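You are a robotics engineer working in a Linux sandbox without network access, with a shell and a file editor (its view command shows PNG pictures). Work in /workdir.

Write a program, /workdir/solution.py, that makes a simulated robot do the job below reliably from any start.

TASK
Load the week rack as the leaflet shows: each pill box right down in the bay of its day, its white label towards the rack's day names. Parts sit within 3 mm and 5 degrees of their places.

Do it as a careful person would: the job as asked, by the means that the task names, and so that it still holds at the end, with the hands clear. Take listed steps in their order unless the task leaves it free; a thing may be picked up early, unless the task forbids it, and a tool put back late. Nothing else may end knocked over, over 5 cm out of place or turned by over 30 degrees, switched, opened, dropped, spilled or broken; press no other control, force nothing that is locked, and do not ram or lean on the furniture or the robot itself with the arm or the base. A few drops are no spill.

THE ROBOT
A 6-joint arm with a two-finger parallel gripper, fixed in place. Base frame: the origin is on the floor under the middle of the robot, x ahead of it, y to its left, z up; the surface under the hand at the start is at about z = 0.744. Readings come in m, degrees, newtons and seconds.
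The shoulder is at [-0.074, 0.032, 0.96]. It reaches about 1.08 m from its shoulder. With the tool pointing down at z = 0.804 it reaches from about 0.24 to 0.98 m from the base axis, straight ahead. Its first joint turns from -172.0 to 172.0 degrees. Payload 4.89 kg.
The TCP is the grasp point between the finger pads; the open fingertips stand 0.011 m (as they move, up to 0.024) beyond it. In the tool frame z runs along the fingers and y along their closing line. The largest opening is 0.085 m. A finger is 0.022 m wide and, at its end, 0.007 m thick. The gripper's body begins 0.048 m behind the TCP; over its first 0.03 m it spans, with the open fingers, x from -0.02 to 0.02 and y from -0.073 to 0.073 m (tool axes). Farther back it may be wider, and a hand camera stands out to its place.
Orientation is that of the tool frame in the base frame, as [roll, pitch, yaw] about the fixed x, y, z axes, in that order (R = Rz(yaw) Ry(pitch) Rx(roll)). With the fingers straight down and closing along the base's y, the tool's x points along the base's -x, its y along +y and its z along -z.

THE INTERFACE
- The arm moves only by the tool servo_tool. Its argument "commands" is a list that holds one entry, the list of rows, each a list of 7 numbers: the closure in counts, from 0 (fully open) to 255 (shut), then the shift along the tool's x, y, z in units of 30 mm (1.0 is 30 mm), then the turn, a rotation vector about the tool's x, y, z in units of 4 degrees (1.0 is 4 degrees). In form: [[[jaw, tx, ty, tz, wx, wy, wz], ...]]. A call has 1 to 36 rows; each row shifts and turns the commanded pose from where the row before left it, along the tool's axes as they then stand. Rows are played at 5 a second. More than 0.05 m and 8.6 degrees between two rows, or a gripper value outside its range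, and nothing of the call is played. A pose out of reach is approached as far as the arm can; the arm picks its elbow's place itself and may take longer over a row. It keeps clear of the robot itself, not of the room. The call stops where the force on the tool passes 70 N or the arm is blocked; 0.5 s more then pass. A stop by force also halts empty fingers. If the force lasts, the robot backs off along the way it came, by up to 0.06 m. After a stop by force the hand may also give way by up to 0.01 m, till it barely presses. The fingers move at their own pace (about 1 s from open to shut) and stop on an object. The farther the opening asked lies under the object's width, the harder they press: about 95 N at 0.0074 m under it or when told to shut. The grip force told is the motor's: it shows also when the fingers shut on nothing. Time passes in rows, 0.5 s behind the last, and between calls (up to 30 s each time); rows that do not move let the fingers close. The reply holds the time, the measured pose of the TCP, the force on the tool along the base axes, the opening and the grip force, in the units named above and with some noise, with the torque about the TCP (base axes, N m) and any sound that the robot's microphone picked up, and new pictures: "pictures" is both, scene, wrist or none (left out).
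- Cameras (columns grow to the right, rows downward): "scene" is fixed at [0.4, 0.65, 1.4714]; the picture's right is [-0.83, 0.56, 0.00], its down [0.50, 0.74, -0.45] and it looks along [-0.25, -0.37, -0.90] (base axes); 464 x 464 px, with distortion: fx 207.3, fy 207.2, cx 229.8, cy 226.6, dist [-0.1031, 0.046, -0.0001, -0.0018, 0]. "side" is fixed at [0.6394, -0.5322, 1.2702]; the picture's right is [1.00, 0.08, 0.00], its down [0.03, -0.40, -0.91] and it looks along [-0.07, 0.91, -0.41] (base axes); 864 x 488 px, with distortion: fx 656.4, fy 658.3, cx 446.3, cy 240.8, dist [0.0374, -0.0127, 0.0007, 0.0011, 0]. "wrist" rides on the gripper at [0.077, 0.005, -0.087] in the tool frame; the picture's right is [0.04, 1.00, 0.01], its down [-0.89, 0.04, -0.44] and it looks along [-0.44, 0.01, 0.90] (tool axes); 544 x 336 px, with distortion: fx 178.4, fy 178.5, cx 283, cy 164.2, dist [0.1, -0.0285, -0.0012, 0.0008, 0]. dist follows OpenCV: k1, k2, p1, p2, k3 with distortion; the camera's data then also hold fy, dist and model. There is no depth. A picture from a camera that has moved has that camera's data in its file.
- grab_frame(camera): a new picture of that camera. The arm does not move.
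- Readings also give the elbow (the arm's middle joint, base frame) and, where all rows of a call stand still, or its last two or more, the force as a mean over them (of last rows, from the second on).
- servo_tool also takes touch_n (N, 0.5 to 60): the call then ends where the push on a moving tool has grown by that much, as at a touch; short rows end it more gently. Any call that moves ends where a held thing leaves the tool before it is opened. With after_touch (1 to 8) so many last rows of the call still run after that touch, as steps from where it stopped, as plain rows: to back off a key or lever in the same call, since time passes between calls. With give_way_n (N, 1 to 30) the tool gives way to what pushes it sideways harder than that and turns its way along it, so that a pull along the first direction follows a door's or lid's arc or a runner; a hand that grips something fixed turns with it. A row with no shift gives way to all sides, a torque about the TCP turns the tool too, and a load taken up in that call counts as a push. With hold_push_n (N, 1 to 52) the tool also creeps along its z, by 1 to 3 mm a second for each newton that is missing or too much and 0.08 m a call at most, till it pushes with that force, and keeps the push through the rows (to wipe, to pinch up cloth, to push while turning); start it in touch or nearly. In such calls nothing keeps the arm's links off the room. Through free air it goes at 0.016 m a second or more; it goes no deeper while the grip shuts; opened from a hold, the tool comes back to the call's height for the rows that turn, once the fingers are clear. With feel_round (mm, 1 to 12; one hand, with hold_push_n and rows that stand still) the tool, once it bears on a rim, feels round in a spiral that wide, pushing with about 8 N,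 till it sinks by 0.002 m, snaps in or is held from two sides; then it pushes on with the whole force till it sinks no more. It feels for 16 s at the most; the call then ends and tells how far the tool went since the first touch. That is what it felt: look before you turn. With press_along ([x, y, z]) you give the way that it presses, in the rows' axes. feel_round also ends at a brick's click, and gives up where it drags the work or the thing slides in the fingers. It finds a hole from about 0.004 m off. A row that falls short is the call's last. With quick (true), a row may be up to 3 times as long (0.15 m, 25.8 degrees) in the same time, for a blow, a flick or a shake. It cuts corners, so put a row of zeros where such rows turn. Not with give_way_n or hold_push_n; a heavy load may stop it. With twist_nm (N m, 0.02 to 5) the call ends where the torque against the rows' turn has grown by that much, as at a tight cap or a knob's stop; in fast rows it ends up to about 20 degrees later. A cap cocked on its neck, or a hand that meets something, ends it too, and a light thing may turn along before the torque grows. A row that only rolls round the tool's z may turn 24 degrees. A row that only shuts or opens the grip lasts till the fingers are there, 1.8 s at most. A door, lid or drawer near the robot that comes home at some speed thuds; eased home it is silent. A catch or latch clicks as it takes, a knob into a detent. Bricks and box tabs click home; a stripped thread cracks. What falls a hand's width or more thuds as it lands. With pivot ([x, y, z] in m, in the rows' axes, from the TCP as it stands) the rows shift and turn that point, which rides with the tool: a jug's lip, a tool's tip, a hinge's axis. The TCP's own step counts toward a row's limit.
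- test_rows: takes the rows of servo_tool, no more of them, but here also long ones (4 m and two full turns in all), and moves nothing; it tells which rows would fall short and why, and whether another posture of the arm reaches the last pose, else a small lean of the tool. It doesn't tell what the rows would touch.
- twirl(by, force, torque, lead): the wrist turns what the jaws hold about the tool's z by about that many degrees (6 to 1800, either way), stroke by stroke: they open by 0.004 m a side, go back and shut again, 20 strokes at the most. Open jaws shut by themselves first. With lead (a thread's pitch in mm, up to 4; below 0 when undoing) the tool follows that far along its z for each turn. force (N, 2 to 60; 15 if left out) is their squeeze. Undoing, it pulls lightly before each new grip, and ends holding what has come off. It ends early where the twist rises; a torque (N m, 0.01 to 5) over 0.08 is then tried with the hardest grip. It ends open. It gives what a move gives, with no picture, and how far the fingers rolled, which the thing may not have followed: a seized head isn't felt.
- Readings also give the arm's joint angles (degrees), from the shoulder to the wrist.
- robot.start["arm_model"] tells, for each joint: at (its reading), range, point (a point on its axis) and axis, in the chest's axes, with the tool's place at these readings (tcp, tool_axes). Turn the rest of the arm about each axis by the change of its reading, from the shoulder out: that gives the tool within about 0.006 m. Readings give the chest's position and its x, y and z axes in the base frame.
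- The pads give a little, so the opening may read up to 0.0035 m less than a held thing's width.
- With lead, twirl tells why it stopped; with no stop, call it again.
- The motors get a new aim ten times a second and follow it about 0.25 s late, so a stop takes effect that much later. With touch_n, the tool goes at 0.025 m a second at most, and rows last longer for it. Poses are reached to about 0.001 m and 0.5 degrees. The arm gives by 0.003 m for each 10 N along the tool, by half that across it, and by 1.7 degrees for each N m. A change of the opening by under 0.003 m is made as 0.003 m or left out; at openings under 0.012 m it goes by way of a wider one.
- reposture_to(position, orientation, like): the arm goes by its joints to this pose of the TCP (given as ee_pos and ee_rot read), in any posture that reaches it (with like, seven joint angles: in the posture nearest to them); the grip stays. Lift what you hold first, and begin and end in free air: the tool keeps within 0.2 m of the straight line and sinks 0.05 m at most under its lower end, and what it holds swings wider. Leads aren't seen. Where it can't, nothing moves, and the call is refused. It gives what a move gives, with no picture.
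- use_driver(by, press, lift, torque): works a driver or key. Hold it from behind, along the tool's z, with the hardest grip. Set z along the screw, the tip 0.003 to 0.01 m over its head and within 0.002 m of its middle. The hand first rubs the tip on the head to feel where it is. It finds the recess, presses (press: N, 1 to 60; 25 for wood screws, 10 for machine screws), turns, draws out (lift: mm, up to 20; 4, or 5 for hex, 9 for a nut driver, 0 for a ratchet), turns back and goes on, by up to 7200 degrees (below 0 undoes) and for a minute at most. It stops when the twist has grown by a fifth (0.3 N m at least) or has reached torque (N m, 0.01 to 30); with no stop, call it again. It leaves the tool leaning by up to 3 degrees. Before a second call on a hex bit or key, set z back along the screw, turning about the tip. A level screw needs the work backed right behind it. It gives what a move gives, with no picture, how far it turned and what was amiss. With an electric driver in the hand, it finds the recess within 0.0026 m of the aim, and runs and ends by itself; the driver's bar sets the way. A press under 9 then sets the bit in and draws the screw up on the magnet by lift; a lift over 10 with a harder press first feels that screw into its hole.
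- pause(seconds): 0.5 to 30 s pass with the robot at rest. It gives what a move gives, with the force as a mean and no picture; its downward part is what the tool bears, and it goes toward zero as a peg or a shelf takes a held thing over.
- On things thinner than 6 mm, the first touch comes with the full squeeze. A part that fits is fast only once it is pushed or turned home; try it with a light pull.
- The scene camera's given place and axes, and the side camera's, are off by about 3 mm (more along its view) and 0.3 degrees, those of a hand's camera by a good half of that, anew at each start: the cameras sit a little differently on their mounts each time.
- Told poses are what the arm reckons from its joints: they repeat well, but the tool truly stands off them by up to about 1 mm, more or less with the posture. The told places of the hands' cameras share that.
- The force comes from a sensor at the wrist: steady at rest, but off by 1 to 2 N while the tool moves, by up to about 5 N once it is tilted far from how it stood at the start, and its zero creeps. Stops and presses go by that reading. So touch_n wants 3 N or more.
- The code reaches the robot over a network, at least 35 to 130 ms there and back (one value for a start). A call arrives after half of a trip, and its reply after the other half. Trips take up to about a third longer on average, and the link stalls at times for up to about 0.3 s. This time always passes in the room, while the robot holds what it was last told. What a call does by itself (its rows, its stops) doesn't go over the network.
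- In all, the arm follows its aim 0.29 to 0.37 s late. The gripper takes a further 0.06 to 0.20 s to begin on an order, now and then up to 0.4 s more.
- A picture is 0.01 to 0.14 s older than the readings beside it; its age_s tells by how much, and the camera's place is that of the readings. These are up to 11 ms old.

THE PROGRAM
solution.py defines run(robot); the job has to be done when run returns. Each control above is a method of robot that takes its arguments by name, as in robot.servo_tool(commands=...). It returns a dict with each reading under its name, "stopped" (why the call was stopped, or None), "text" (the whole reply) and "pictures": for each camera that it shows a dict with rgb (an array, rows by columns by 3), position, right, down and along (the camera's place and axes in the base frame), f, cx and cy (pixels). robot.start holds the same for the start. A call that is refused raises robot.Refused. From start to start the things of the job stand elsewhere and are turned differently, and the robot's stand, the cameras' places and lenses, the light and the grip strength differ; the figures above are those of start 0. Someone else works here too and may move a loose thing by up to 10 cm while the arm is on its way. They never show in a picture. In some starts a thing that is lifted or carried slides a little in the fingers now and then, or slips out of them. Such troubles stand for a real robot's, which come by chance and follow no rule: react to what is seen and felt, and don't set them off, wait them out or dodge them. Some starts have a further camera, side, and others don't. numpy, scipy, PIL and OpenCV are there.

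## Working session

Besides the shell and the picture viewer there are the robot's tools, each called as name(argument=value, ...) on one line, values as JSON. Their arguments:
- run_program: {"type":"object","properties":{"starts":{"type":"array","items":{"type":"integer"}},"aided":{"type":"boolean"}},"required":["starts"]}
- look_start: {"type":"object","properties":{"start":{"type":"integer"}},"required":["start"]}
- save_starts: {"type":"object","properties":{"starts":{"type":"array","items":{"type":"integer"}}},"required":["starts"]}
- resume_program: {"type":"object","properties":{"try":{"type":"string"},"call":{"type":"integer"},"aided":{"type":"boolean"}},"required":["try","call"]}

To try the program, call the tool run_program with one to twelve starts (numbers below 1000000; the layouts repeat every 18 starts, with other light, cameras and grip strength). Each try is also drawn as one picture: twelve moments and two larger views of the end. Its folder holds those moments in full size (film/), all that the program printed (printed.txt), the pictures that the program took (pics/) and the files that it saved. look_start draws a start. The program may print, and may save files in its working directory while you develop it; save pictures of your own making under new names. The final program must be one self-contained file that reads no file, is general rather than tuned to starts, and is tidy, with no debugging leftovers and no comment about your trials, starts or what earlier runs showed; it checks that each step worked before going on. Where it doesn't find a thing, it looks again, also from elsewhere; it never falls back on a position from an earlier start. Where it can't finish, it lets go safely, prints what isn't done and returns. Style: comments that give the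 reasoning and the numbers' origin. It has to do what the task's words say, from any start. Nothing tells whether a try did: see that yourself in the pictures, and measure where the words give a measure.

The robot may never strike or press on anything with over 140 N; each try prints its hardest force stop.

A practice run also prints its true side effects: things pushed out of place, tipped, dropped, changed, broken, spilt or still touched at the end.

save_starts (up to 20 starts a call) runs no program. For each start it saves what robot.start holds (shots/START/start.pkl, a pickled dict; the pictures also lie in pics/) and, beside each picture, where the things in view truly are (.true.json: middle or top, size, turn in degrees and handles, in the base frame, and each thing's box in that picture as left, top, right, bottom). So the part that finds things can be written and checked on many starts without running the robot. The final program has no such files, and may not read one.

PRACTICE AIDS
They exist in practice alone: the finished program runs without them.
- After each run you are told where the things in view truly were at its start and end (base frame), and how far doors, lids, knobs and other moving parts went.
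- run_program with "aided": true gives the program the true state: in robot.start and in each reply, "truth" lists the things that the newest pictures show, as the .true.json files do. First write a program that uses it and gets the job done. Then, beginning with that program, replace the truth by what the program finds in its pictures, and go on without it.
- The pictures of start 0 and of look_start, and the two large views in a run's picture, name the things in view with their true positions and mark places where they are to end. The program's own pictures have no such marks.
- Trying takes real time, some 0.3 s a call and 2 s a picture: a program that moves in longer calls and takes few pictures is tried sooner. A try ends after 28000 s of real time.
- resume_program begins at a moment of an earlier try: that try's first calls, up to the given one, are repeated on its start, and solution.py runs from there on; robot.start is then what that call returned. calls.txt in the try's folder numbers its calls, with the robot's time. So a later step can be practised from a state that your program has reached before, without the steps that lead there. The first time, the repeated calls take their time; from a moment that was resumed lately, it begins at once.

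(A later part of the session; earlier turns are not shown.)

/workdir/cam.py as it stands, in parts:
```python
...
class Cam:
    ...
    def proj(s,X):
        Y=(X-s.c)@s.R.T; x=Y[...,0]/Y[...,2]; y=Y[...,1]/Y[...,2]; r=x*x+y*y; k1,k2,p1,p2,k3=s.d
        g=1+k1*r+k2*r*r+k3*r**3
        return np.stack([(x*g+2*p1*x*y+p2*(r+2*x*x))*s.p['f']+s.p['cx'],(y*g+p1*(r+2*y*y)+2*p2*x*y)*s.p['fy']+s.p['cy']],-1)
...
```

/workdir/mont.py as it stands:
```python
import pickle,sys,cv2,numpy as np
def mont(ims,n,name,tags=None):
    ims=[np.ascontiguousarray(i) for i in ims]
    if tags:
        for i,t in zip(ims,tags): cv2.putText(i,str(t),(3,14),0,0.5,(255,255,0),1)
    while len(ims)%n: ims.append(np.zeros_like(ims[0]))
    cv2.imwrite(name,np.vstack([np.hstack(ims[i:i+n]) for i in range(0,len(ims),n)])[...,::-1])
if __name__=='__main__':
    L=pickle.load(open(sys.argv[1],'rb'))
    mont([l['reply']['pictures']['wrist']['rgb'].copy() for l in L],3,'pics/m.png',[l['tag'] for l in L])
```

run_program(starts=[0,1,3,4,7,8,10,11,13,14,16,17], aided=true)

```text
start 0: the program ran to its end; ended at 50 s after 34 calls; force stops 0; side effects: none; picture: runs/006_start0/film.png
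truly, at the start (base frame, m): week rack middle [0.584, 0.381, 0.76], turned -148.0 degrees; monday pill box middle [0.905, 0.137, 0.774], turned 123.0 degrees; tuesday pill box middle [0.43, 0.716, 0.779], turned -97.0 degrees; wednesday pill box middle [0.492, 0.612, 0.774], turned -49.0 degrees; thursday pill box middle [0.411, 0.62, 0.779], turned -178.0 degrees; friday pill box middle [0.816, 0.264, 0.779], turned 38.0 degrees; saturday pill box middle [0.331, 0.682, 0.779], turned 21.0 degrees; sunday pill box middle [0.704, 0.139, 0.779], turned -96.0 degrees
truly, at the end (base frame, m): week rack middle [0.584, 0.381, 0.76], turned -148.0 degrees; monday pill box middle [0.905, 0.137, 0.774], turned 123.0 degrees; tuesday pill box middle [0.43, 0.716, 0.779], turned -97.0 degrees; wednesday pill box middle [0.492, 0.612, 0.774], turned -49.0 degrees; thursday pill box middle [0.411, 0.62, 0.779], turned -178.0 degrees; friday pill box middle [0.816, 0.264, 0.779], turned 38.0 degrees; saturday pill box middle [0.331, 0.682, 0.779], turned 21.0 degrees; sunday pill box middle [0.704, 0.139, 0.779], turned -96.0 degrees; pill box tray middle [0.415, 0.698, 0.751], turned -39.0 degrees; crochet hook pot middle [0.572, 1.05, 0.818], turned 23.0 degrees

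start 1: the program ran to its end; ended at 47 s after 34 calls; force stops 0; side effects: none; picture: runs/006_start1/film.png
truly, at the start (base frame, m): week rack middle [0.572, 0.452, 0.761], turned 118.0 degrees; monday pill box middle [0.374, 0.766, 0.78], turned 114.0 degrees; tuesday pill box middle [0.793, 0.248, 0.78], turned 89.0 degrees; wednesday pill box middle [0.469, 0.799, 0.78], turned 80.0 degrees; thursday pill box middle [0.734, 0.286, 0.78], turned 104.0 degrees; friday pill box middle [0.658, 0.214, 0.78], turned 173.0 degrees; saturday pill box middle [0.416, 0.738, 0.78], turned -62.0 degrees; sunday pill box middle [0.343, 0.846, 0.78], turned -27.0 degrees
truly, at the end (base frame, m): week rack middle [0.572, 0.452, 0.761], turned 118.0 degrees; monday pill box middle [0.374, 0.766, 0.78], turned 114.0 degrees; tuesday pill box middle [0.793, 0.248, 0.78], turned 89.0 degrees; wednesday pill box middle [0.469, 0.799, 0.78], turned 80.0 degrees; thursday pill box middle [0.734, 0.286, 0.78], turned 104.0 degrees; friday pill box middle [0.658, 0.214, 0.78], turned 173.0 degrees; saturday pill box middle [0.416, 0.738, 0.78], turned -62.0 degrees; sunday pill box middle [0.343, 0.846, 0.78], turned -27.0 degrees; pill box tray middle [0.39, 0.804, 0.752], turned -41.0 degrees; crochet hook pot middle [0.538, 1.078, 0.815], turned -24.0 degrees

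start 3: the program ran to its end; ended at 49 s after 34 calls; force stops 0; side effects: none; picture: runs/006_start3/film.png
truly, at the start (base frame, m): week rack middle [0.605, 0.498, 0.757], turned -6.0 degrees; monday pill box middle [0.913, 0.127, 0.776], turned 6.0 degrees; tuesday pill box middle [0.514, 0.721, 0.776], turned -113.0 degrees; wednesday pill box middle [0.451, 0.671, 0.776], turned -159.0 degrees; thursday pill box middle [0.441, 0.725, 0.776], turned 91.0 degrees; friday pill box middle [0.846, 0.177, 0.776], turned 75.0 degrees; saturday pill box middle [0.865, 0.046, 0.776], turned -152.0 degrees; sunday pill box middle [0.414, 0.815, 0.771], turned -107.0 degrees; chemist tray middle [0.864, 0.117, 0.748], turned -41.0 degrees
truly, at the end (base frame, m): week rack middle [0.605, 0.498, 0.757], turned -6.0 degrees; monday pill box middle [0.913, 0.127, 0.776], turned 6.0 degrees; tuesday pill box middle [0.514, 0.721, 0.776], turned -113.0 degrees; wednesday pill box middle [0.451, 0.671, 0.776], turned -159.0 degrees; thursday pill box middle [0.441, 0.725, 0.776], turned 91.0 degrees; friday pill box middle [0.846, 0.177, 0.776], turned 75.0 degrees; saturday pill box middle [0.865, 0.046, 0.776], turned -152.0 degrees; sunday pill box middle [0.414, 0.815, 0.771], turned -107.0 degrees; pill box tray middle [0.488, 0.693, 0.748], turned -75.0 degrees; crochet hook pot middle [0.636, 1.061, 0.813], turned -75.0 degrees

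start 4: the program ran to its end; ended at 49 s after 34 calls; force stops 0; side effects: none; picture: runs/006_start4/film.png
truly, at the start (base frame, m): week rack middle [0.339, 0.719, 0.762], turned -178.0 degrees; monday pill box middle [0.781, 0.457, 0.78], turned 119.0 degrees; tuesday pill box middle [0.669, 0.418, 0.78], turned 172.0 degrees; wednesday pill box middle [0.176, 0.854, 0.78], turned 150.0 degrees; thursday pill box middle [0.515, 0.595, 0.775], turned 24.0 degrees; friday pill box middle [0.087, 0.779, 0.78], turned -31.0 degrees; saturday pill box middle [0.046, 0.824, 0.78], turned 67.0 degrees; sunday pill box middle [0.018, 0.96, 0.775], turned 122.0 degrees
truly, at the end (base frame, m): week rack middle [0.339, 0.719, 0.762], turned -178.0 degrees; monday pill box middle [0.781, 0.457, 0.78], turned 119.0 degrees; tuesday pill box middle [0.669, 0.418, 0.78], turned 172.0 degrees; wednesday pill box middle [0.176, 0.854, 0.78], turned 150.0 degrees; thursday pill box middle [0.515, 0.595, 0.775], turned 24.0 degrees; friday pill box middle [0.087, 0.779, 0.78], turned -31.0 degrees; saturday pill box middle [0.046, 0.824, 0.78], turned 67.0 degrees; sunday pill box middle [0.018, 0.96, 0.775], turned 122.0 degrees; pill box tray middle [0.089, 0.836, 0.753], turned -39.0 degrees; crochet hook pot middle [0.087, 1.188, 0.815], turned -51.0 degrees

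start 7: the program ran to its end; ended at 50 s after 34 calls; force stops 0; side effects: none; picture: runs/006_start7/film.png
truly, at the start (base frame, m): week rack middle [0.44, 0.716, 0.748], turned -128.0 degrees; monday pill box middle [0.875, 0.486, 0.761], turned 44.0 degrees; tuesday pill box middle [0.203, 0.797, 0.766], turned -139.0 degrees; wednesday pill box middle [0.363, 0.813, 0.761], turned -58.0 degrees; thursday pill box middle [0.156, 0.86, 0.766], turned -115.0 degrees; friday pill box middle [0.692, 0.537, 0.766], turned -101.0 degrees; saturday pill box middle [0.671, 0.436, 0.766], turned 8.0 degrees; sunday pill box middle [0.179, 0.961, 0.766], turned -151.0 degrees
truly, at the end (base frame, m): week rack middle [0.44, 0.716, 0.748], turned -128.0 degrees; monday pill box middle [0.875, 0.486, 0.761], turned 44.0 degrees; tuesday pill box middle [0.203, 0.797, 0.766], turned -139.0 degrees; wednesday pill box middle [0.363, 0.813, 0.761], turned -58.0 degrees; thursday pill box middle [0.156, 0.86, 0.766], turned -115.0 degrees; friday pill box middle [0.692, 0.537, 0.766], turned -101.0 degrees; saturday pill box middle [0.671, 0.436, 0.766], turned 8.0 degrees; sunday pill box middle [0.179, 0.961, 0.766], turned -151.0 degrees; pill box tray middle [0.19, 0.862, 0.739], turned -36.0 degrees; crochet hook pot middle [0.218, 1.233, 0.8], turned -6.0 degrees

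start 8: the program ran to its end; ended at 50 s after 34 calls; force stops 0; side effects: none; picture: runs/006_start8/film.png
truly, at the start (base frame, m): week rack middle [0.451, 0.632, 0.746], turned 9.0 degrees; monday pill box middle [0.297, 0.963, 0.764], turned -121.0 degrees; tuesday pill box middle [0.797, 0.431, 0.764], turned 170.0 degrees; wednesday pill box middle [0.189, 0.874, 0.764], turned 78.0 degrees; thursday pill box middle [0.658, 0.653, 0.759], turned 175.0 degrees; friday pill box middle [0.252, 0.854, 0.764], turned -133.0 degrees; saturday pill box middle [0.757, 0.514, 0.764], turned 44.0 degrees; sunday pill box middle [0.236, 0.973, 0.764], turned 143.0 degrees
truly, at the end (base frame, m): week rack middle [0.451, 0.632, 0.746], turned 9.0 degrees; monday pill box middle [0.297, 0.963, 0.764], turned -121.0 degrees; tuesday pill box middle [0.797, 0.431, 0.764], turned 170.0 degrees; wednesday pill box middle [0.189, 0.874, 0.764], turned 78.0 degrees; thursday pill box middle [0.658, 0.653, 0.759], turned 175.0 degrees; friday pill box middle [0.252, 0.854, 0.764], turned -133.0 degrees; saturday pill box middle [0.757, 0.514, 0.764], turned 44.0 degrees; sunday pill box middle [0.236, 0.973, 0.764], turned 143.0 degrees; pill box tray middle [0.242, 0.924, 0.737], turned -34.0 degrees; pill rack leaflet middle [0.626, 0.905, 0.863], turned -46.0 degrees

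start 10: the program ran to its end; ended at 50 s after 34 calls; force stops 0; side effects: none; picture: runs/006_start10/film.png
truly, at the start (base frame, m): week rack middle [0.503, 0.664, 0.758], turned -166.0 degrees; monday pill box middle [0.892, 0.367, 0.772], turned -63.0 degrees; tuesday pill box middle [0.31, 0.847, 0.777], turned 43.0 degrees; wednesday pill box middle [0.298, 0.771, 0.777], turned 49.0 degrees; thursday pill box middle [0.227, 0.842, 0.777], turned 178.0 degrees; friday pill box middle [0.318, 0.689, 0.772], turned 85.0 degrees; saturday pill box middle [0.653, 0.47, 0.777], turned -156.0 degrees; sunday pill box middle [0.765, 0.492, 0.777], turned -123.0 degrees
truly, at the end (base frame, m): week rack middle [0.503, 0.664, 0.758], turned -166.0 degrees; monday pill box middle [0.892, 0.367, 0.772], turned -63.0 degrees; tuesday pill box middle [0.31, 0.847, 0.777], turned 43.0 degrees; wednesday pill box middle [0.298, 0.771, 0.777], turned 49.0 degrees; thursday pill box middle [0.227, 0.842, 0.777], turned 178.0 degrees; friday pill box middle [0.318, 0.689, 0.772], turned 85.0 degrees; saturday pill box middle [0.653, 0.47, 0.777], turned -156.0 degrees; sunday pill box middle [0.765, 0.492, 0.777], turned -123.0 degrees; pill box tray middle [0.262, 0.82, 0.75], turned -89.0 degrees; crochet hook pot middle [0.341, 1.206, 0.818], turned -59.0 degrees

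start 11: the program ran to its end; ended at 51 s after 34 calls; force stops 0; side effects: none; picture: runs/006_start11/film.png
truly, at the start (base frame, m): week rack middle [0.643, 0.578, 0.764], turned 39.0 degrees; monday pill box middle [0.428, 0.805, 0.783], turned 64.0 degrees; tuesday pill box middle [0.852, 0.207, 0.783], turned -124.0 degrees; wednesday pill box middle [0.498, 0.754, 0.783], turned -102.0 degrees; thursday pill box middle [0.783, 0.276, 0.783], turned -118.0 degrees; friday pill box middle [0.532, 0.657, 0.778], turned -75.0 degrees; saturday pill box middle [0.74, 0.236, 0.783], turned -59.0 degrees; sunday pill box middle [0.515, 0.81, 0.783], turned -34.0 degrees; pill box tray middle [0.45, 0.78, 0.755], turned -66.0 degrees
truly, at the end (base frame, m): week rack middle [0.643, 0.578, 0.764], turned 39.0 degrees; monday pill box middle [0.428, 0.805, 0.783], turned 64.0 degrees; tuesday pill box middle [0.852, 0.207, 0.783], turned -124.0 degrees; wednesday pill box middle [0.498, 0.754, 0.783], turned -102.0 degrees; thursday pill box middle [0.783, 0.276, 0.783], turned -118.0 degrees; friday pill box middle [0.532, 0.657, 0.778], turned -75.0 degrees; saturday pill box middle [0.74, 0.236, 0.783], turned -59.0 degrees; sunday pill box middle [0.515, 0.81, 0.783], turned -34.0 degrees; pill box tray middle [0.45, 0.78, 0.755], turned -66.0 degrees; crochet hook pot middle [0.657, 1.136, 0.824], turned -1.0 degrees

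start 13: the program ran to its end; ended at 52 s after 34 calls; force stops 0; side effects: none; picture: runs/006_start13/film.png
truly, at the start (base frame, m): week rack middle [0.495, 0.675, 0.765], turned -107.0 degrees; monday pill box middle [0.799, 0.523, 0.784], turned -171.0 degrees; tuesday pill box middle [0.66, 0.494, 0.784], turned -80.0 degrees; wednesday pill box middle [0.417, 0.893, 0.778], turned 54.0 degrees; thursday pill box middle [0.206, 0.891, 0.784], turned 102.0 degrees; friday pill box middle [0.346, 0.818, 0.778], turned 57.0 degrees; saturday pill box middle [0.744, 0.572, 0.784], turned -161.0 degrees; sunday pill box middle [0.252, 0.995, 0.784], turned 177.0 degrees; pill box tray middle [0.244, 0.951, 0.756], turned -48.0 degrees
truly, at the end (base frame, m): week rack middle [0.495, 0.675, 0.765], turned -107.0 degrees; monday pill box middle [0.799, 0.523, 0.784], turned -171.0 degrees; tuesday pill box middle [0.66, 0.494, 0.784], turned -80.0 degrees; wednesday pill box middle [0.417, 0.893, 0.778], turned 54.0 degrees; thursday pill box middle [0.206, 0.891, 0.784], turned 102.0 degrees; friday pill box middle [0.346, 0.818, 0.778], turned 57.0 degrees; saturday pill box middle [0.744, 0.572, 0.784], turned -161.0 degrees; sunday pill box middle [0.252, 0.995, 0.784], turned 177.0 degrees; pill box tray middle [0.244, 0.951, 0.756], turned -48.0 degrees

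start 14: the program ran to its end; ended at 48 s after 34 calls; force stops 0; side effects: none; picture: runs/006_start14/film.png
truly, at the start (base frame, m): week rack middle [0.404, 0.636, 0.764], turned -6.0 degrees; monday pill box middle [0.759, 0.508, 0.778], turned -126.0 degrees; tuesday pill box middle [0.238, 0.829, 0.783], turned -157.0 degrees; wednesday pill box middle [0.304, 0.875, 0.783], turned 127.0 degrees; thursday pill box middle [0.617, 0.583, 0.778], turned -119.0 degrees; friday pill box middle [0.187, 0.876, 0.783], turned -70.0 degrees; saturday pill box middle [0.578, 0.396, 0.783], turned -78.0 degrees; sunday pill box middle [0.267, 0.959, 0.783], turned -2.0 degrees
truly, at the end (base frame, m): week rack middle [0.404, 0.636, 0.764], turned -6.0 degrees; monday pill box middle [0.759, 0.508, 0.778], turned -126.0 degrees; tuesday pill box middle [0.238, 0.829, 0.783], turned -157.0 degrees; wednesday pill box middle [0.304, 0.875, 0.783], turned 127.0 degrees; thursday pill box middle [0.617, 0.583, 0.778], turned -119.0 degrees; friday pill box middle [0.187, 0.876, 0.783], turned -70.0 degrees; saturday pill box middle [0.578, 0.396, 0.783], turned -78.0 degrees; sunday pill box middle [0.267, 0.959, 0.783], turned -2.0 degrees; pill box tray middle [0.266, 0.885, 0.755], turned -62.0 degrees; crochet hook pot middle [0.224, 1.198, 0.817], turned 4.0 degrees

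start 16: the program ran to its end; ended at 51 s after 34 calls; force stops 0; side effects: none; picture: runs/006_start16/film.png
truly, at the start (base frame, m): week rack middle [0.353, 0.753, 0.756], turned -113.0 degrees; monday pill box middle [0.199, 0.923, 0.775], turned 78.0 degrees; tuesday pill box middle [0.646, 0.512, 0.775], turned -33.0 degrees; wednesday pill box middle [0.182, 0.859, 0.775], turned -171.0 degrees; thursday pill box middle [0.593, 0.651, 0.77], turned -55.0 degrees; friday pill box middle [0.127, 0.993, 0.775], turned 58.0 degrees; saturday pill box middle [0.046, 0.876, 0.775], turned 28.0 degrees; sunday pill box middle [0.758, 0.476, 0.775], turned -172.0 degrees
truly, at the end (base frame, m): week rack middle [0.353, 0.753, 0.756], turned -113.0 degrees; monday pill box middle [0.199, 0.923, 0.775], turned 78.0 degrees; tuesday pill box middle [0.646, 0.512, 0.775], turned -33.0 degrees; wednesday pill box middle [0.182, 0.859, 0.775], turned -171.0 degrees; thursday pill box middle [0.593, 0.651, 0.77], turned -55.0 degrees; friday pill box middle [0.127, 0.993, 0.775], turned 58.0 degrees; saturday pill box middle [0.046, 0.876, 0.775], turned 28.0 degrees; sunday pill box middle [0.758, 0.476, 0.775], turned -172.0 degrees; pill box tray middle [0.136, 0.917, 0.747], turned -24.0 degrees; crochet hook pot middle [0.189, 1.21, 0.807], turned 13.0 degrees

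start 17: the program ran to its end; ended at 48 s after 34 calls; force stops 0; side effects: none; picture: runs/006_start17/film.png
truly, at the start (base frame, m): week rack middle [0.396, 0.604, 0.755], turned 83.0 degrees; monday pill box middle [0.704, 0.491, 0.774], turned 17.0 degrees; tuesday pill box middle [0.048, 0.794, 0.774], turned 133.0 degrees; wednesday pill box middle [0.296, 0.851, 0.769], turned -53.0 degrees; thursday pill box middle [0.599, 0.487, 0.774], turned -126.0 degrees; friday pill box middle [0.16, 0.794, 0.774], turned 109.0 degrees; saturday pill box middle [0.107, 0.907, 0.774], turned -140.0 degrees; sunday pill box middle [0.64, 0.401, 0.774], turned 161.0 degrees; chemist tray middle [0.639, 0.459, 0.747], turned -33.0 degrees
truly, at the end (base frame, m): week rack middle [0.396, 0.604, 0.755], turned 83.0 degrees; monday pill box middle [0.704, 0.491, 0.774], turned 17.0 degrees; tuesday pill box middle [0.048, 0.794, 0.774], turned 133.0 degrees; wednesday pill box middle [0.296, 0.851, 0.769], turned -53.0 degrees; thursday pill box middle [0.599, 0.487, 0.774], turned -126.0 degrees; friday pill box middle [0.16, 0.794, 0.774], turned 109.0 degrees; saturday pill box middle [0.107, 0.907, 0.774], turned -140.0 degrees; sunday pill box middle [0.64, 0.401, 0.774], turned 161.0 degrees; pill box tray middle [0.12, 0.844, 0.747], turned -16.0 degrees; crochet hook pot middle [0.096, 1.23, 0.813], turned -10.0 degrees
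```

```bash
cd /workdir; cat runs/006_start13/out.txt | cut -c1-160 | sed -n '1,3p;7,8p;15,17p'; python3 - <<'E'
import pickle,glob
from mont import mont
ims=[];tags=[]
for s in (1,3,4,7,8,10,11,13,14,16,17,0):
    L=pickle.load(open(f'runs/006_start{s}/log.pkl','rb'))
    ims.append(L[0]['reply']['pictures']['wrist']['rgb'].copy()); tags.append(s)
mont(ims,3,'pics/m.png',tags)
E
```

```text
over err [-0.5  0.6  0.3] [-0.1  0.  -0.2] None roll 0.0 stretch 0.551 [35.4, -20.8, 0.0, 113.3, 112.9, 82.0, -0.3]
rack err [ 0.9 -1.6 -0.6] [0.1 0.2 0.1] None roll 0.0 stretch 0.893 [47.5, 45.9, 0.0, 53.7, 99.4, 90.1, -0.1]
rack err [ 0.7  0.7 -0.6] [0.3 0.2 0.3] None roll -149.0 stretch 0.867 [47.5, 49.1, 0.0, 60.1, 109.4, 89.8, -148.8]
rack err [-0.3 -0.2  0.4] [-0.  -0.4  0.1] None roll 0.0 stretch 0.739 [46.2, 43.0, 0.0, 85.2, 152.4, 85.5, 0.0]
rack err [ 0.   0.1 -0.5] [ 0.1 -0.1  0.1] None roll 0.0 stretch 0.97 [48.5, 65.6, 0.0, 28.2, 74.8, 93.0, 0.1]
group err [-0.1  0.1  0.7] [-0.   0.1  0.3] None roll 0.0 stretch 0.976 [70.3, 63.9, 0.0, 25.0, 106.6, 87.3, 0.2]
sun err [-0.2  0.  -0.5] [-0.2 -0.1 -0.1] None roll 45.8 stretch 0.985 [70.5, 74.9, 0.0, 21.0, 123.9, 85.8, 45.7]
thu err [0.3 0.2 0.6] [-0.2 -0.   0.1] None roll -45.8 stretch 0.976 [72.0, 67.7, 0.0, 24.9, 94.5, 89.5, -45.9]
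```

View /workdir/pics/m.png

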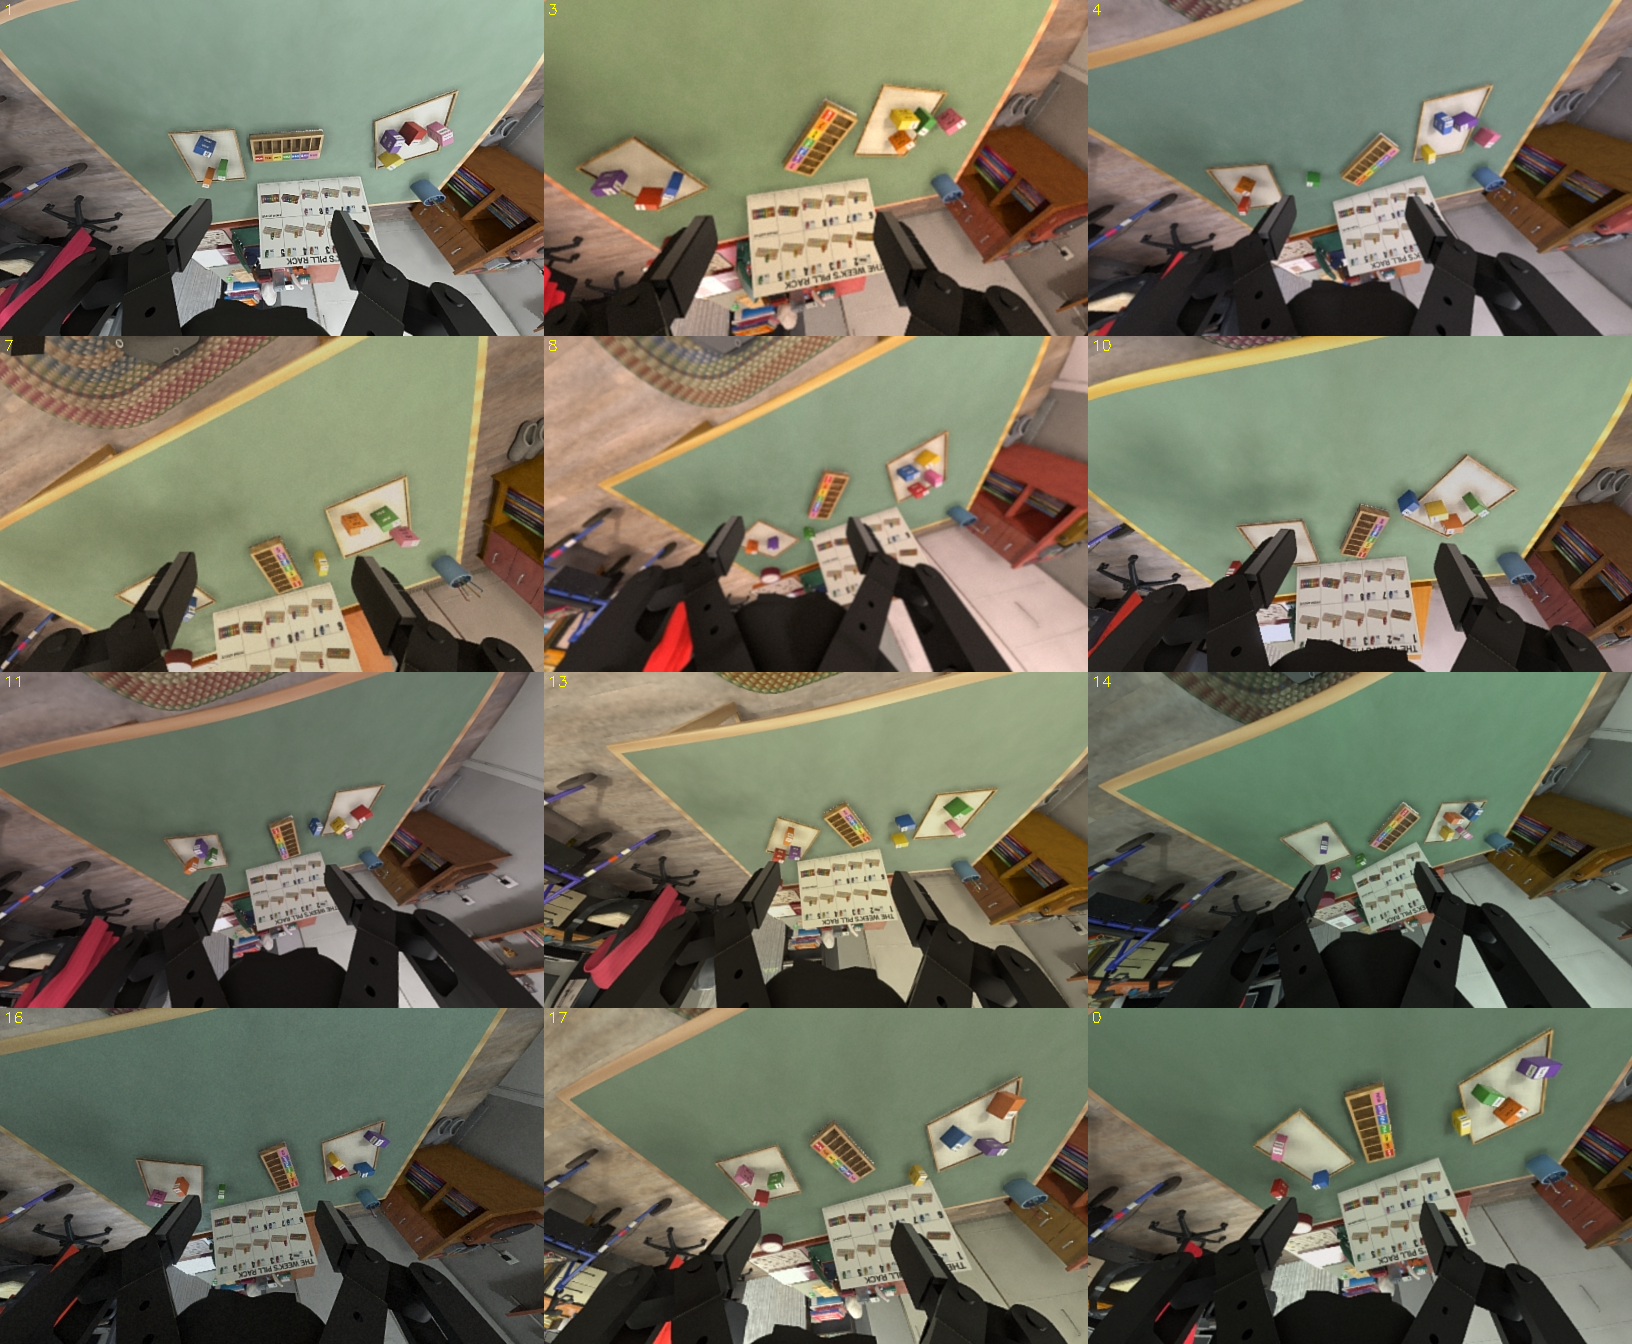

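```bash
cd /workdir; cat > data.py <<'E'
import pickle,glob,json,numpy as np
from scipy.spatial.transform import Rotation as Rot
STARTS=(0,1,3,4,7,8,10,11,13,14,16,17)
D3=['mon','tue','wed','thu','fri','sat','sun']
def truth(s):
    T={}
    for f in glob.glob(f'/workdir/shots/{s%18}/pics/*.true.json'):
        for t in json.load(open(f))['things']:
            t['R']=Rot.from_euler('z',t['yaw'],degrees=True).as_matrix(); t['c']=np.array(t['centre']); T[t['name'][:3]]=t
    return T
def log(s): return pickle.load(open(f'/workdir/runs/006_start{s}/log.pkl','rb'))
def pic(l): return l['reply']['pictures']['wrist']
E
python3 - <<'E'
from data import *; from cam import *; from mont import mont
ims=[];tags=[]
for s in (3,4,7,8,14,16):
    L=log(s);T=truth(s)
    for d in D3:
        l=[l for l in L if l['tag']==d][0]; c=Cam(pic(l)); u=c.proj(T[d]['c']); h=int(c.p['f']*.27)
        ims.append(cv2.resize(cv2.getRectSubPix(c.rgb,(2*h,2*h),tuple(u)),(230,230),interpolation=cv2.INTER_CUBIC)); tags.append(s)
mont(ims,7,'pics/m.png',tags)
np.set_printoptions(linewidth=200)
for s in STARTS:
    L=log(s);T=truth(s); out=[];lab=[]
    def hsv(c): 
        v=cv2.cvtColor(np.float32(c)[None,None]/255,cv2.COLOR_RGB2HSV)[0,0]; return f"{v[0]:3.0f}/{v[1]*100:2.0f}/{v[2]*100:2.0f}"
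    def samp(c,X): 
        u=c.proj(X).round().astype(int); return np.median(c.rgb[u[:,1].clip(0,335),u[:,0].clip(0,543)],0)
    g=np.stack(np.meshgrid(np.linspace(-1,1,7),np.linspace(-1,1,7),[0]),-1).reshape(-1,3)
    r=T['wee']; k=r['size'][0]/.234; c0=Cam(pic(L[1]))
    for i,d in enumerate(D3):
        l=[l for l in L if l['tag']==d][0]; c=Cam(pic(l)); t=T[d]
        out.append(hsv(samp(c,t['c']+(g*.006+[0,.01,.029])@t['R'].T)))
        lab.append(hsv(samp(c0,r['c']+k*(g*[.008,.001,0]+[(i-3)*.0306,-.0225,.016])@r['R'].T)))
    print(f'{s:2d}','box',' '.join(out),'table',hsv(np.median(c0.rgb[:150].reshape(-1,3),0)));print('   lab',' '.join(lab),'wood ',hsv(samp(c0,r['c']+k*(g*[.1,.001,0]+[0,.043,.016])@r['R'].T)))
E
```

```text
 0 box   4/79/61  27/86/75  49/66/80 109/56/58 216/71/64 267/53/58 339/44/74 table 111/20/42
   lab   5/77/69  28/82/81  50/78/82 110/58/57 213/50/69 264/45/60 337/42/84 wood   38/49/65
 1 box   4/65/68  28/66/75  50/62/70 111/47/56 218/62/59 260/25/73 334/34/75 table 127/12/58
   lab   5/68/63  30/65/77  53/57/80 111/45/57 217/57/62 266/42/60 329/29/79 wood   35/35/70
 3 box  12/91/72  27/85/80  47/77/98 104/61/55 224/63/61 291/50/50 357/51/78 table  71/31/57
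   lab  13/86/93  32/90/100  48/85/100  95/61/62 229/45/62 313/43/57   3/47/97 wood   37/56/82
 4 box   8/82/77  28/92/81  48/82/68 114/55/54 227/44/85 272/54/74 338/49/69 table 138/14/47
   lab   8/79/73  29/84/84  50/76/84 111/45/58 225/47/79 274/40/69 336/43/84 wood   35/50/68
 7 box   9/77/69  34/51/85  46/54/81  97/51/51 217/52/49 297/37/44 359/41/79 table  76/24/56
   lab  10/74/75  32/67/81  55/58/82  95/52/59 217/44/58 299/34/52 353/31/80 wood   34/52/76
 8 box 359/70/75  22/86/94  45/79/100  96/66/48 219/46/71 278/53/64 338/47/100 table  87/18/57
   lab  20/55/91  25/61/91  34/63/89  40/54/75  17/31/72   6/35/73  13/48/84 wood   43/33/48
10 box   1/67/55  25/62/81  53/31/80  99/51/40 220/57/42 273/47/47 336/40/67 table  93/17/52
   lab   1/67/64  25/62/74  49/53/76 100/48/52 217/55/55 275/43/53 330/34/71 wood   29/43/66
11 box   0/72/58  24/80/80  44/56/86 104/56/46 220/50/53 270/52/48 334/44/73 table 103/15/38
   lab   2/70/58  25/76/71  45/73/73  95/54/45 223/48/47 278/44/45 341/40/70 wood   32/39/61
13 box  10/80/73  30/87/82  49/71/82 101/60/55 218/27/69 291/42/47 357/38/89 table  78/21/62
   lab  13/78/82  32/73/91  53/66/92  98/58/66 215/51/64 292/37/59 356/36/94 wood   38/53/84
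14 box 356/64/67  25/56/89  51/65/61 108/58/48 211/62/48 256/47/46 326/34/69 table 129/25/55
   lab 357/61/68  27/67/82  51/66/83 106/57/58 210/63/55 260/43/53 331/33/74 wood   44/32/67
16 box 350/66/51  18/70/59  43/63/69 103/61/37 213/62/54 260/52/45 321/44/60 table 138/16/42
   lab 352/67/58  19/65/71  45/68/74 103/56/47 211/47/58 260/46/50 325/38/69 wood   28/43/52
17 box   1/63/60  24/71/72  43/47/73 101/53/57 212/33/65 274/40/53 342/38/72 table  92/20/51
   lab   3/65/69  26/69/85  46/64/89  96/52/56 212/48/52 284/33/50 348/34/83 wood   35/41/75
```

View /workdir/pics/m.png

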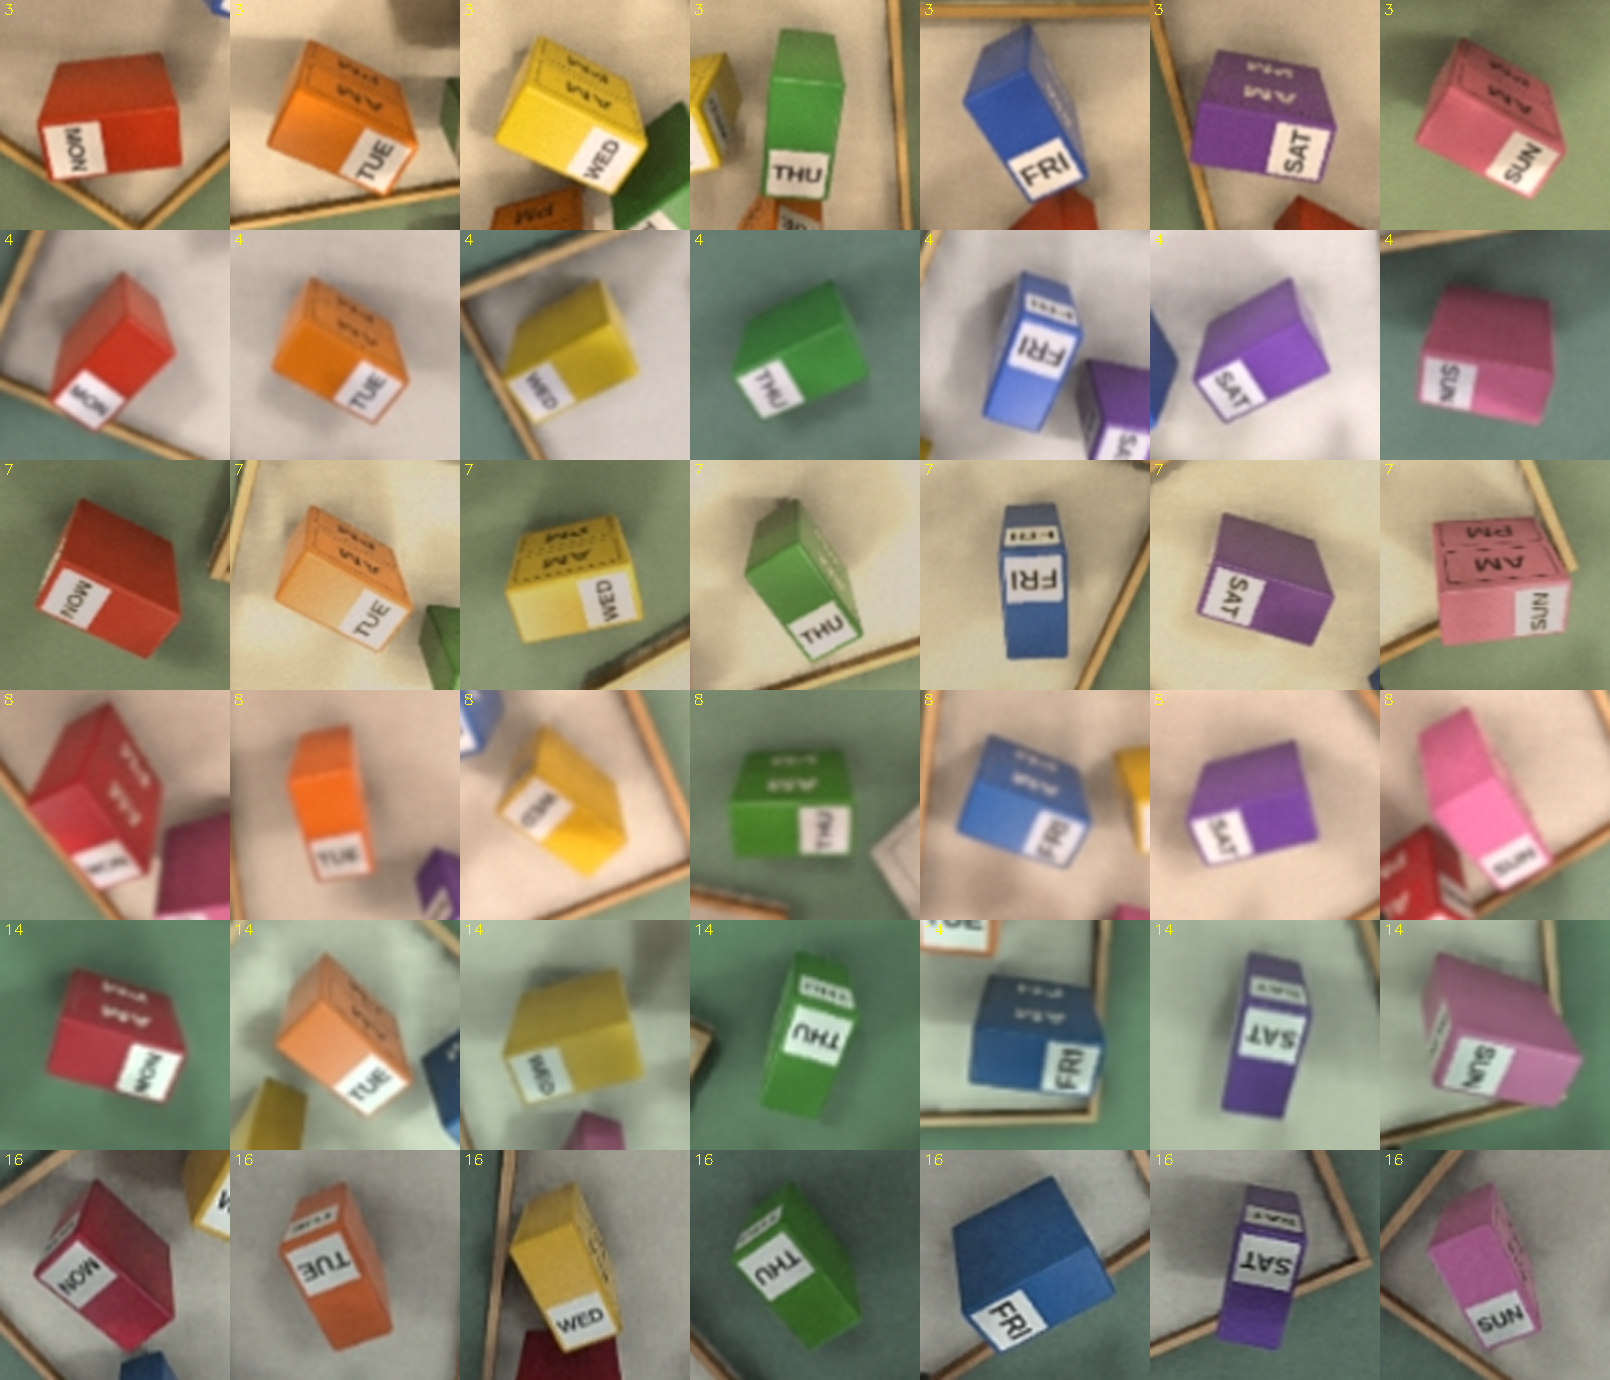

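```bash
cd /workdir; python3 - <<'E'
from data import *; from cam import *; from mont import mont
np.set_printoptions(linewidth=200,precision=2,suppress=True)
def lc(c): c=np.log(np.asarray(c,float)+4); return np.stack([c[...,0]-c[...,1],c[...,2]-c[...,1]],-1)
g=np.stack(np.meshgrid(np.linspace(-1,1,9),np.linspace(-1,1,9),[0]),-1).reshape(-1,3)
def px(c,X): 
    u=c.proj(X).round().astype(int); return c.rgb[u[:,1].clip(0,335),u[:,0].clip(0,543)].astype(float)
LAB=[]
plot=np.zeros((500,1440,3),np.uint8)
cols=[(255,0,0),(255,128,0),(255,255,0),(0,255,0),(60,100,255),(170,60,255),(255,150,200),(255,255,255),(0,160,160)]
def put(p,w,k):
    h=cv2.cvtColor(np.float32(p/w*w.mean()/255)[None],cv2.COLOR_RGB2HSV)[0]
    for a in h: plot[int(499-a[1]*499),int((a[0]+160)%360*4)]=cols[k]
for s in STARTS:
    L=log(s);T=truth(s); W=[];lab=[]
    r=T['wee']; k=r['size'][0]/.234; c0=Cam(pic(L[4]))
    for i,d in enumerate(D3):
        l=[l for l in L if l['tag']==d][0]; c=Cam(pic(l)); t=T[d]
        p=px(c,t['c']+(g*.008+[0,-.013,.029])@t['R'].T); p=p[p.min(1)>=np.percentile(p.min(1),65)]; W.append(p.mean(0))
        p=px(c0,r['c']+k*(g*[.011,.010,0]+[(i-3)*.0306,-.0315,.016])@r['R'].T); ch=np.ptp(p,axis=1); lab.append(np.median(p[ch>=np.median(ch)],0))
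    im=pic(L[0])['rgb'].reshape(-1,3); im=im[im.max(1)<250]; top=im[im.min(1)>=np.percentile(im.min(1),97)].mean(0)
    w=np.median(W,0); LAB.append(np.array(lab)/w*w.mean()/255)
    print(s,'white',lc(W).mean(0),lc(W).std(0),'top-white',lc(top)-lc(W).mean(0),'lab-white',lc(lab).mean(0)-lc(W).mean(0),lc(np.mean(lab,0))-lc(W).mean(0),cv2.cvtColor(np.float32(LAB[-1])[None],cv2.COLOR_RGB2HSV)[0,:,0].round())
    for i,d in enumerate(D3):
        l=[l for l in L if l['tag']==d][0]; c=Cam(pic(l)); t=T[d]
        put(px(c,t['c']+(g*.008+[0,.011,.029])@t['R'].T),w,i); put(px(c,t['c']+(g*[.008,.018,0]+[0,0,-.022])@t['R'].T),w,i)
    put(px(c0,r['c']+k*(np.random.uniform(-1,1,(500,3))*[.108,.028,0]+[0,.014,.016])@r['R'].T),w,7)
    put(pic(L[0])['rgb'][70:85:2,200:330:4].reshape(-1,3),w,8)
print(np.mean(LAB,0))
for h in range(0,360,20): cv2.putText(plot,str(h),(int((h+160)%360*4),12),0,.4,(255,255,255))
for s in range(1,10): cv2.putText(plot,str(s/10),(0,int(499-s*49.9)),0,.4,(255,255,255))
cv2.imwrite('pics/m.png',plot[...,::-1])
E
```

```text
0 white [-0.02 -0.05] [0.01 0.01] top-white [ 0.01 -0.04] lab-white [ 0.17 -0.32] [ 0.24 -0.16] [  9.  27.  49. 109. 217. 266. 334.]
1 white [-0.01 -0.  ] [0.01 0.01] top-white [ 0.   -0.02] lab-white [ 0.18 -0.15] [ 0.19 -0.11] [  6.  28.  51. 109. 217. 269. 333.]
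3 white [ 0.09 -0.1 ] [0.02 0.02] top-white [ 0.02 -0.07] lab-white [ 0.24 -0.55] [ 0.29 -0.32] [ 13.  34.  52. 112. 223. 282. 348.]
4 white [0.05 0.02] [0.01 0.02] top-white [ 0.   -0.04] lab-white [ 0.24 -0.37] [ 0.26 -0.19] [ 10.  32.  52. 112. 226. 270. 335.]
7 white [ 0.05 -0.04] [0.01 0.02] top-white [ 0.   -0.11] lab-white [ 0.17 -0.24] [ 0.18 -0.2 ] [ 10.  34.  60. 100. 216. 285. 348.]
8 white [ 0.1  -0.04] [0.03 0.04] top-white [ 0.04 -0.01] lab-white [ 0.28 -0.26] [ 0.29 -0.2 ] [358.  25.  47. 100. 218. 276. 335.]
10 white [0.01 0.04] [0.01 0.02] top-white [ 0.04 -0.06] lab-white [ 0.23 -0.15] [ 0.23 -0.13] [  3.  26.  50.  98. 217. 277. 336.]
11 white [0.04 0.  ] [0.01 0.01] top-white [ 0.   -0.03] lab-white [ 0.25 -0.19] [ 0.27 -0.14] [  1.  27.  48. 105. 218. 268. 332.]
13 white [ 0.02 -0.13] [0.02 0.03] top-white [ 0.02 -0.07] lab-white [ 0.2  -0.22] [ 0.23 -0.16] [ 10.  30.  55. 105. 218. 278. 345.]
14 white [-0.08 -0.06] [0.02 0.02] top-white [-0.01 -0.03] lab-white [ 0.2  -0.11] [ 0.26 -0.11] [355.  23.  46. 104. 214. 265. 328.]
16 white [-0.02 -0.02] [0.01 0.01] top-white [ 0.01 -0.03] lab-white [ 0.23 -0.09] [ 0.29 -0.05] [351.  19.  43. 103. 213. 261. 321.]
17 white [ 0.01 -0.08] [0.01 0.02] top-white [ 0.01 -0.02] lab-white [ 0.21 -0.11] [ 0.24 -0.1 ] [358.  25.  47. 105. 216. 265. 328.]
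[[0.65 0.23 0.2 ]
 [0.8  0.47 0.19]
 [0.81 0.71 0.24]
 [0.33 0.56 0.25]
 [0.24 0.38 0.62]
 [0.43 0.3  0.56]
 [0.76 0.47 0.59]]
```

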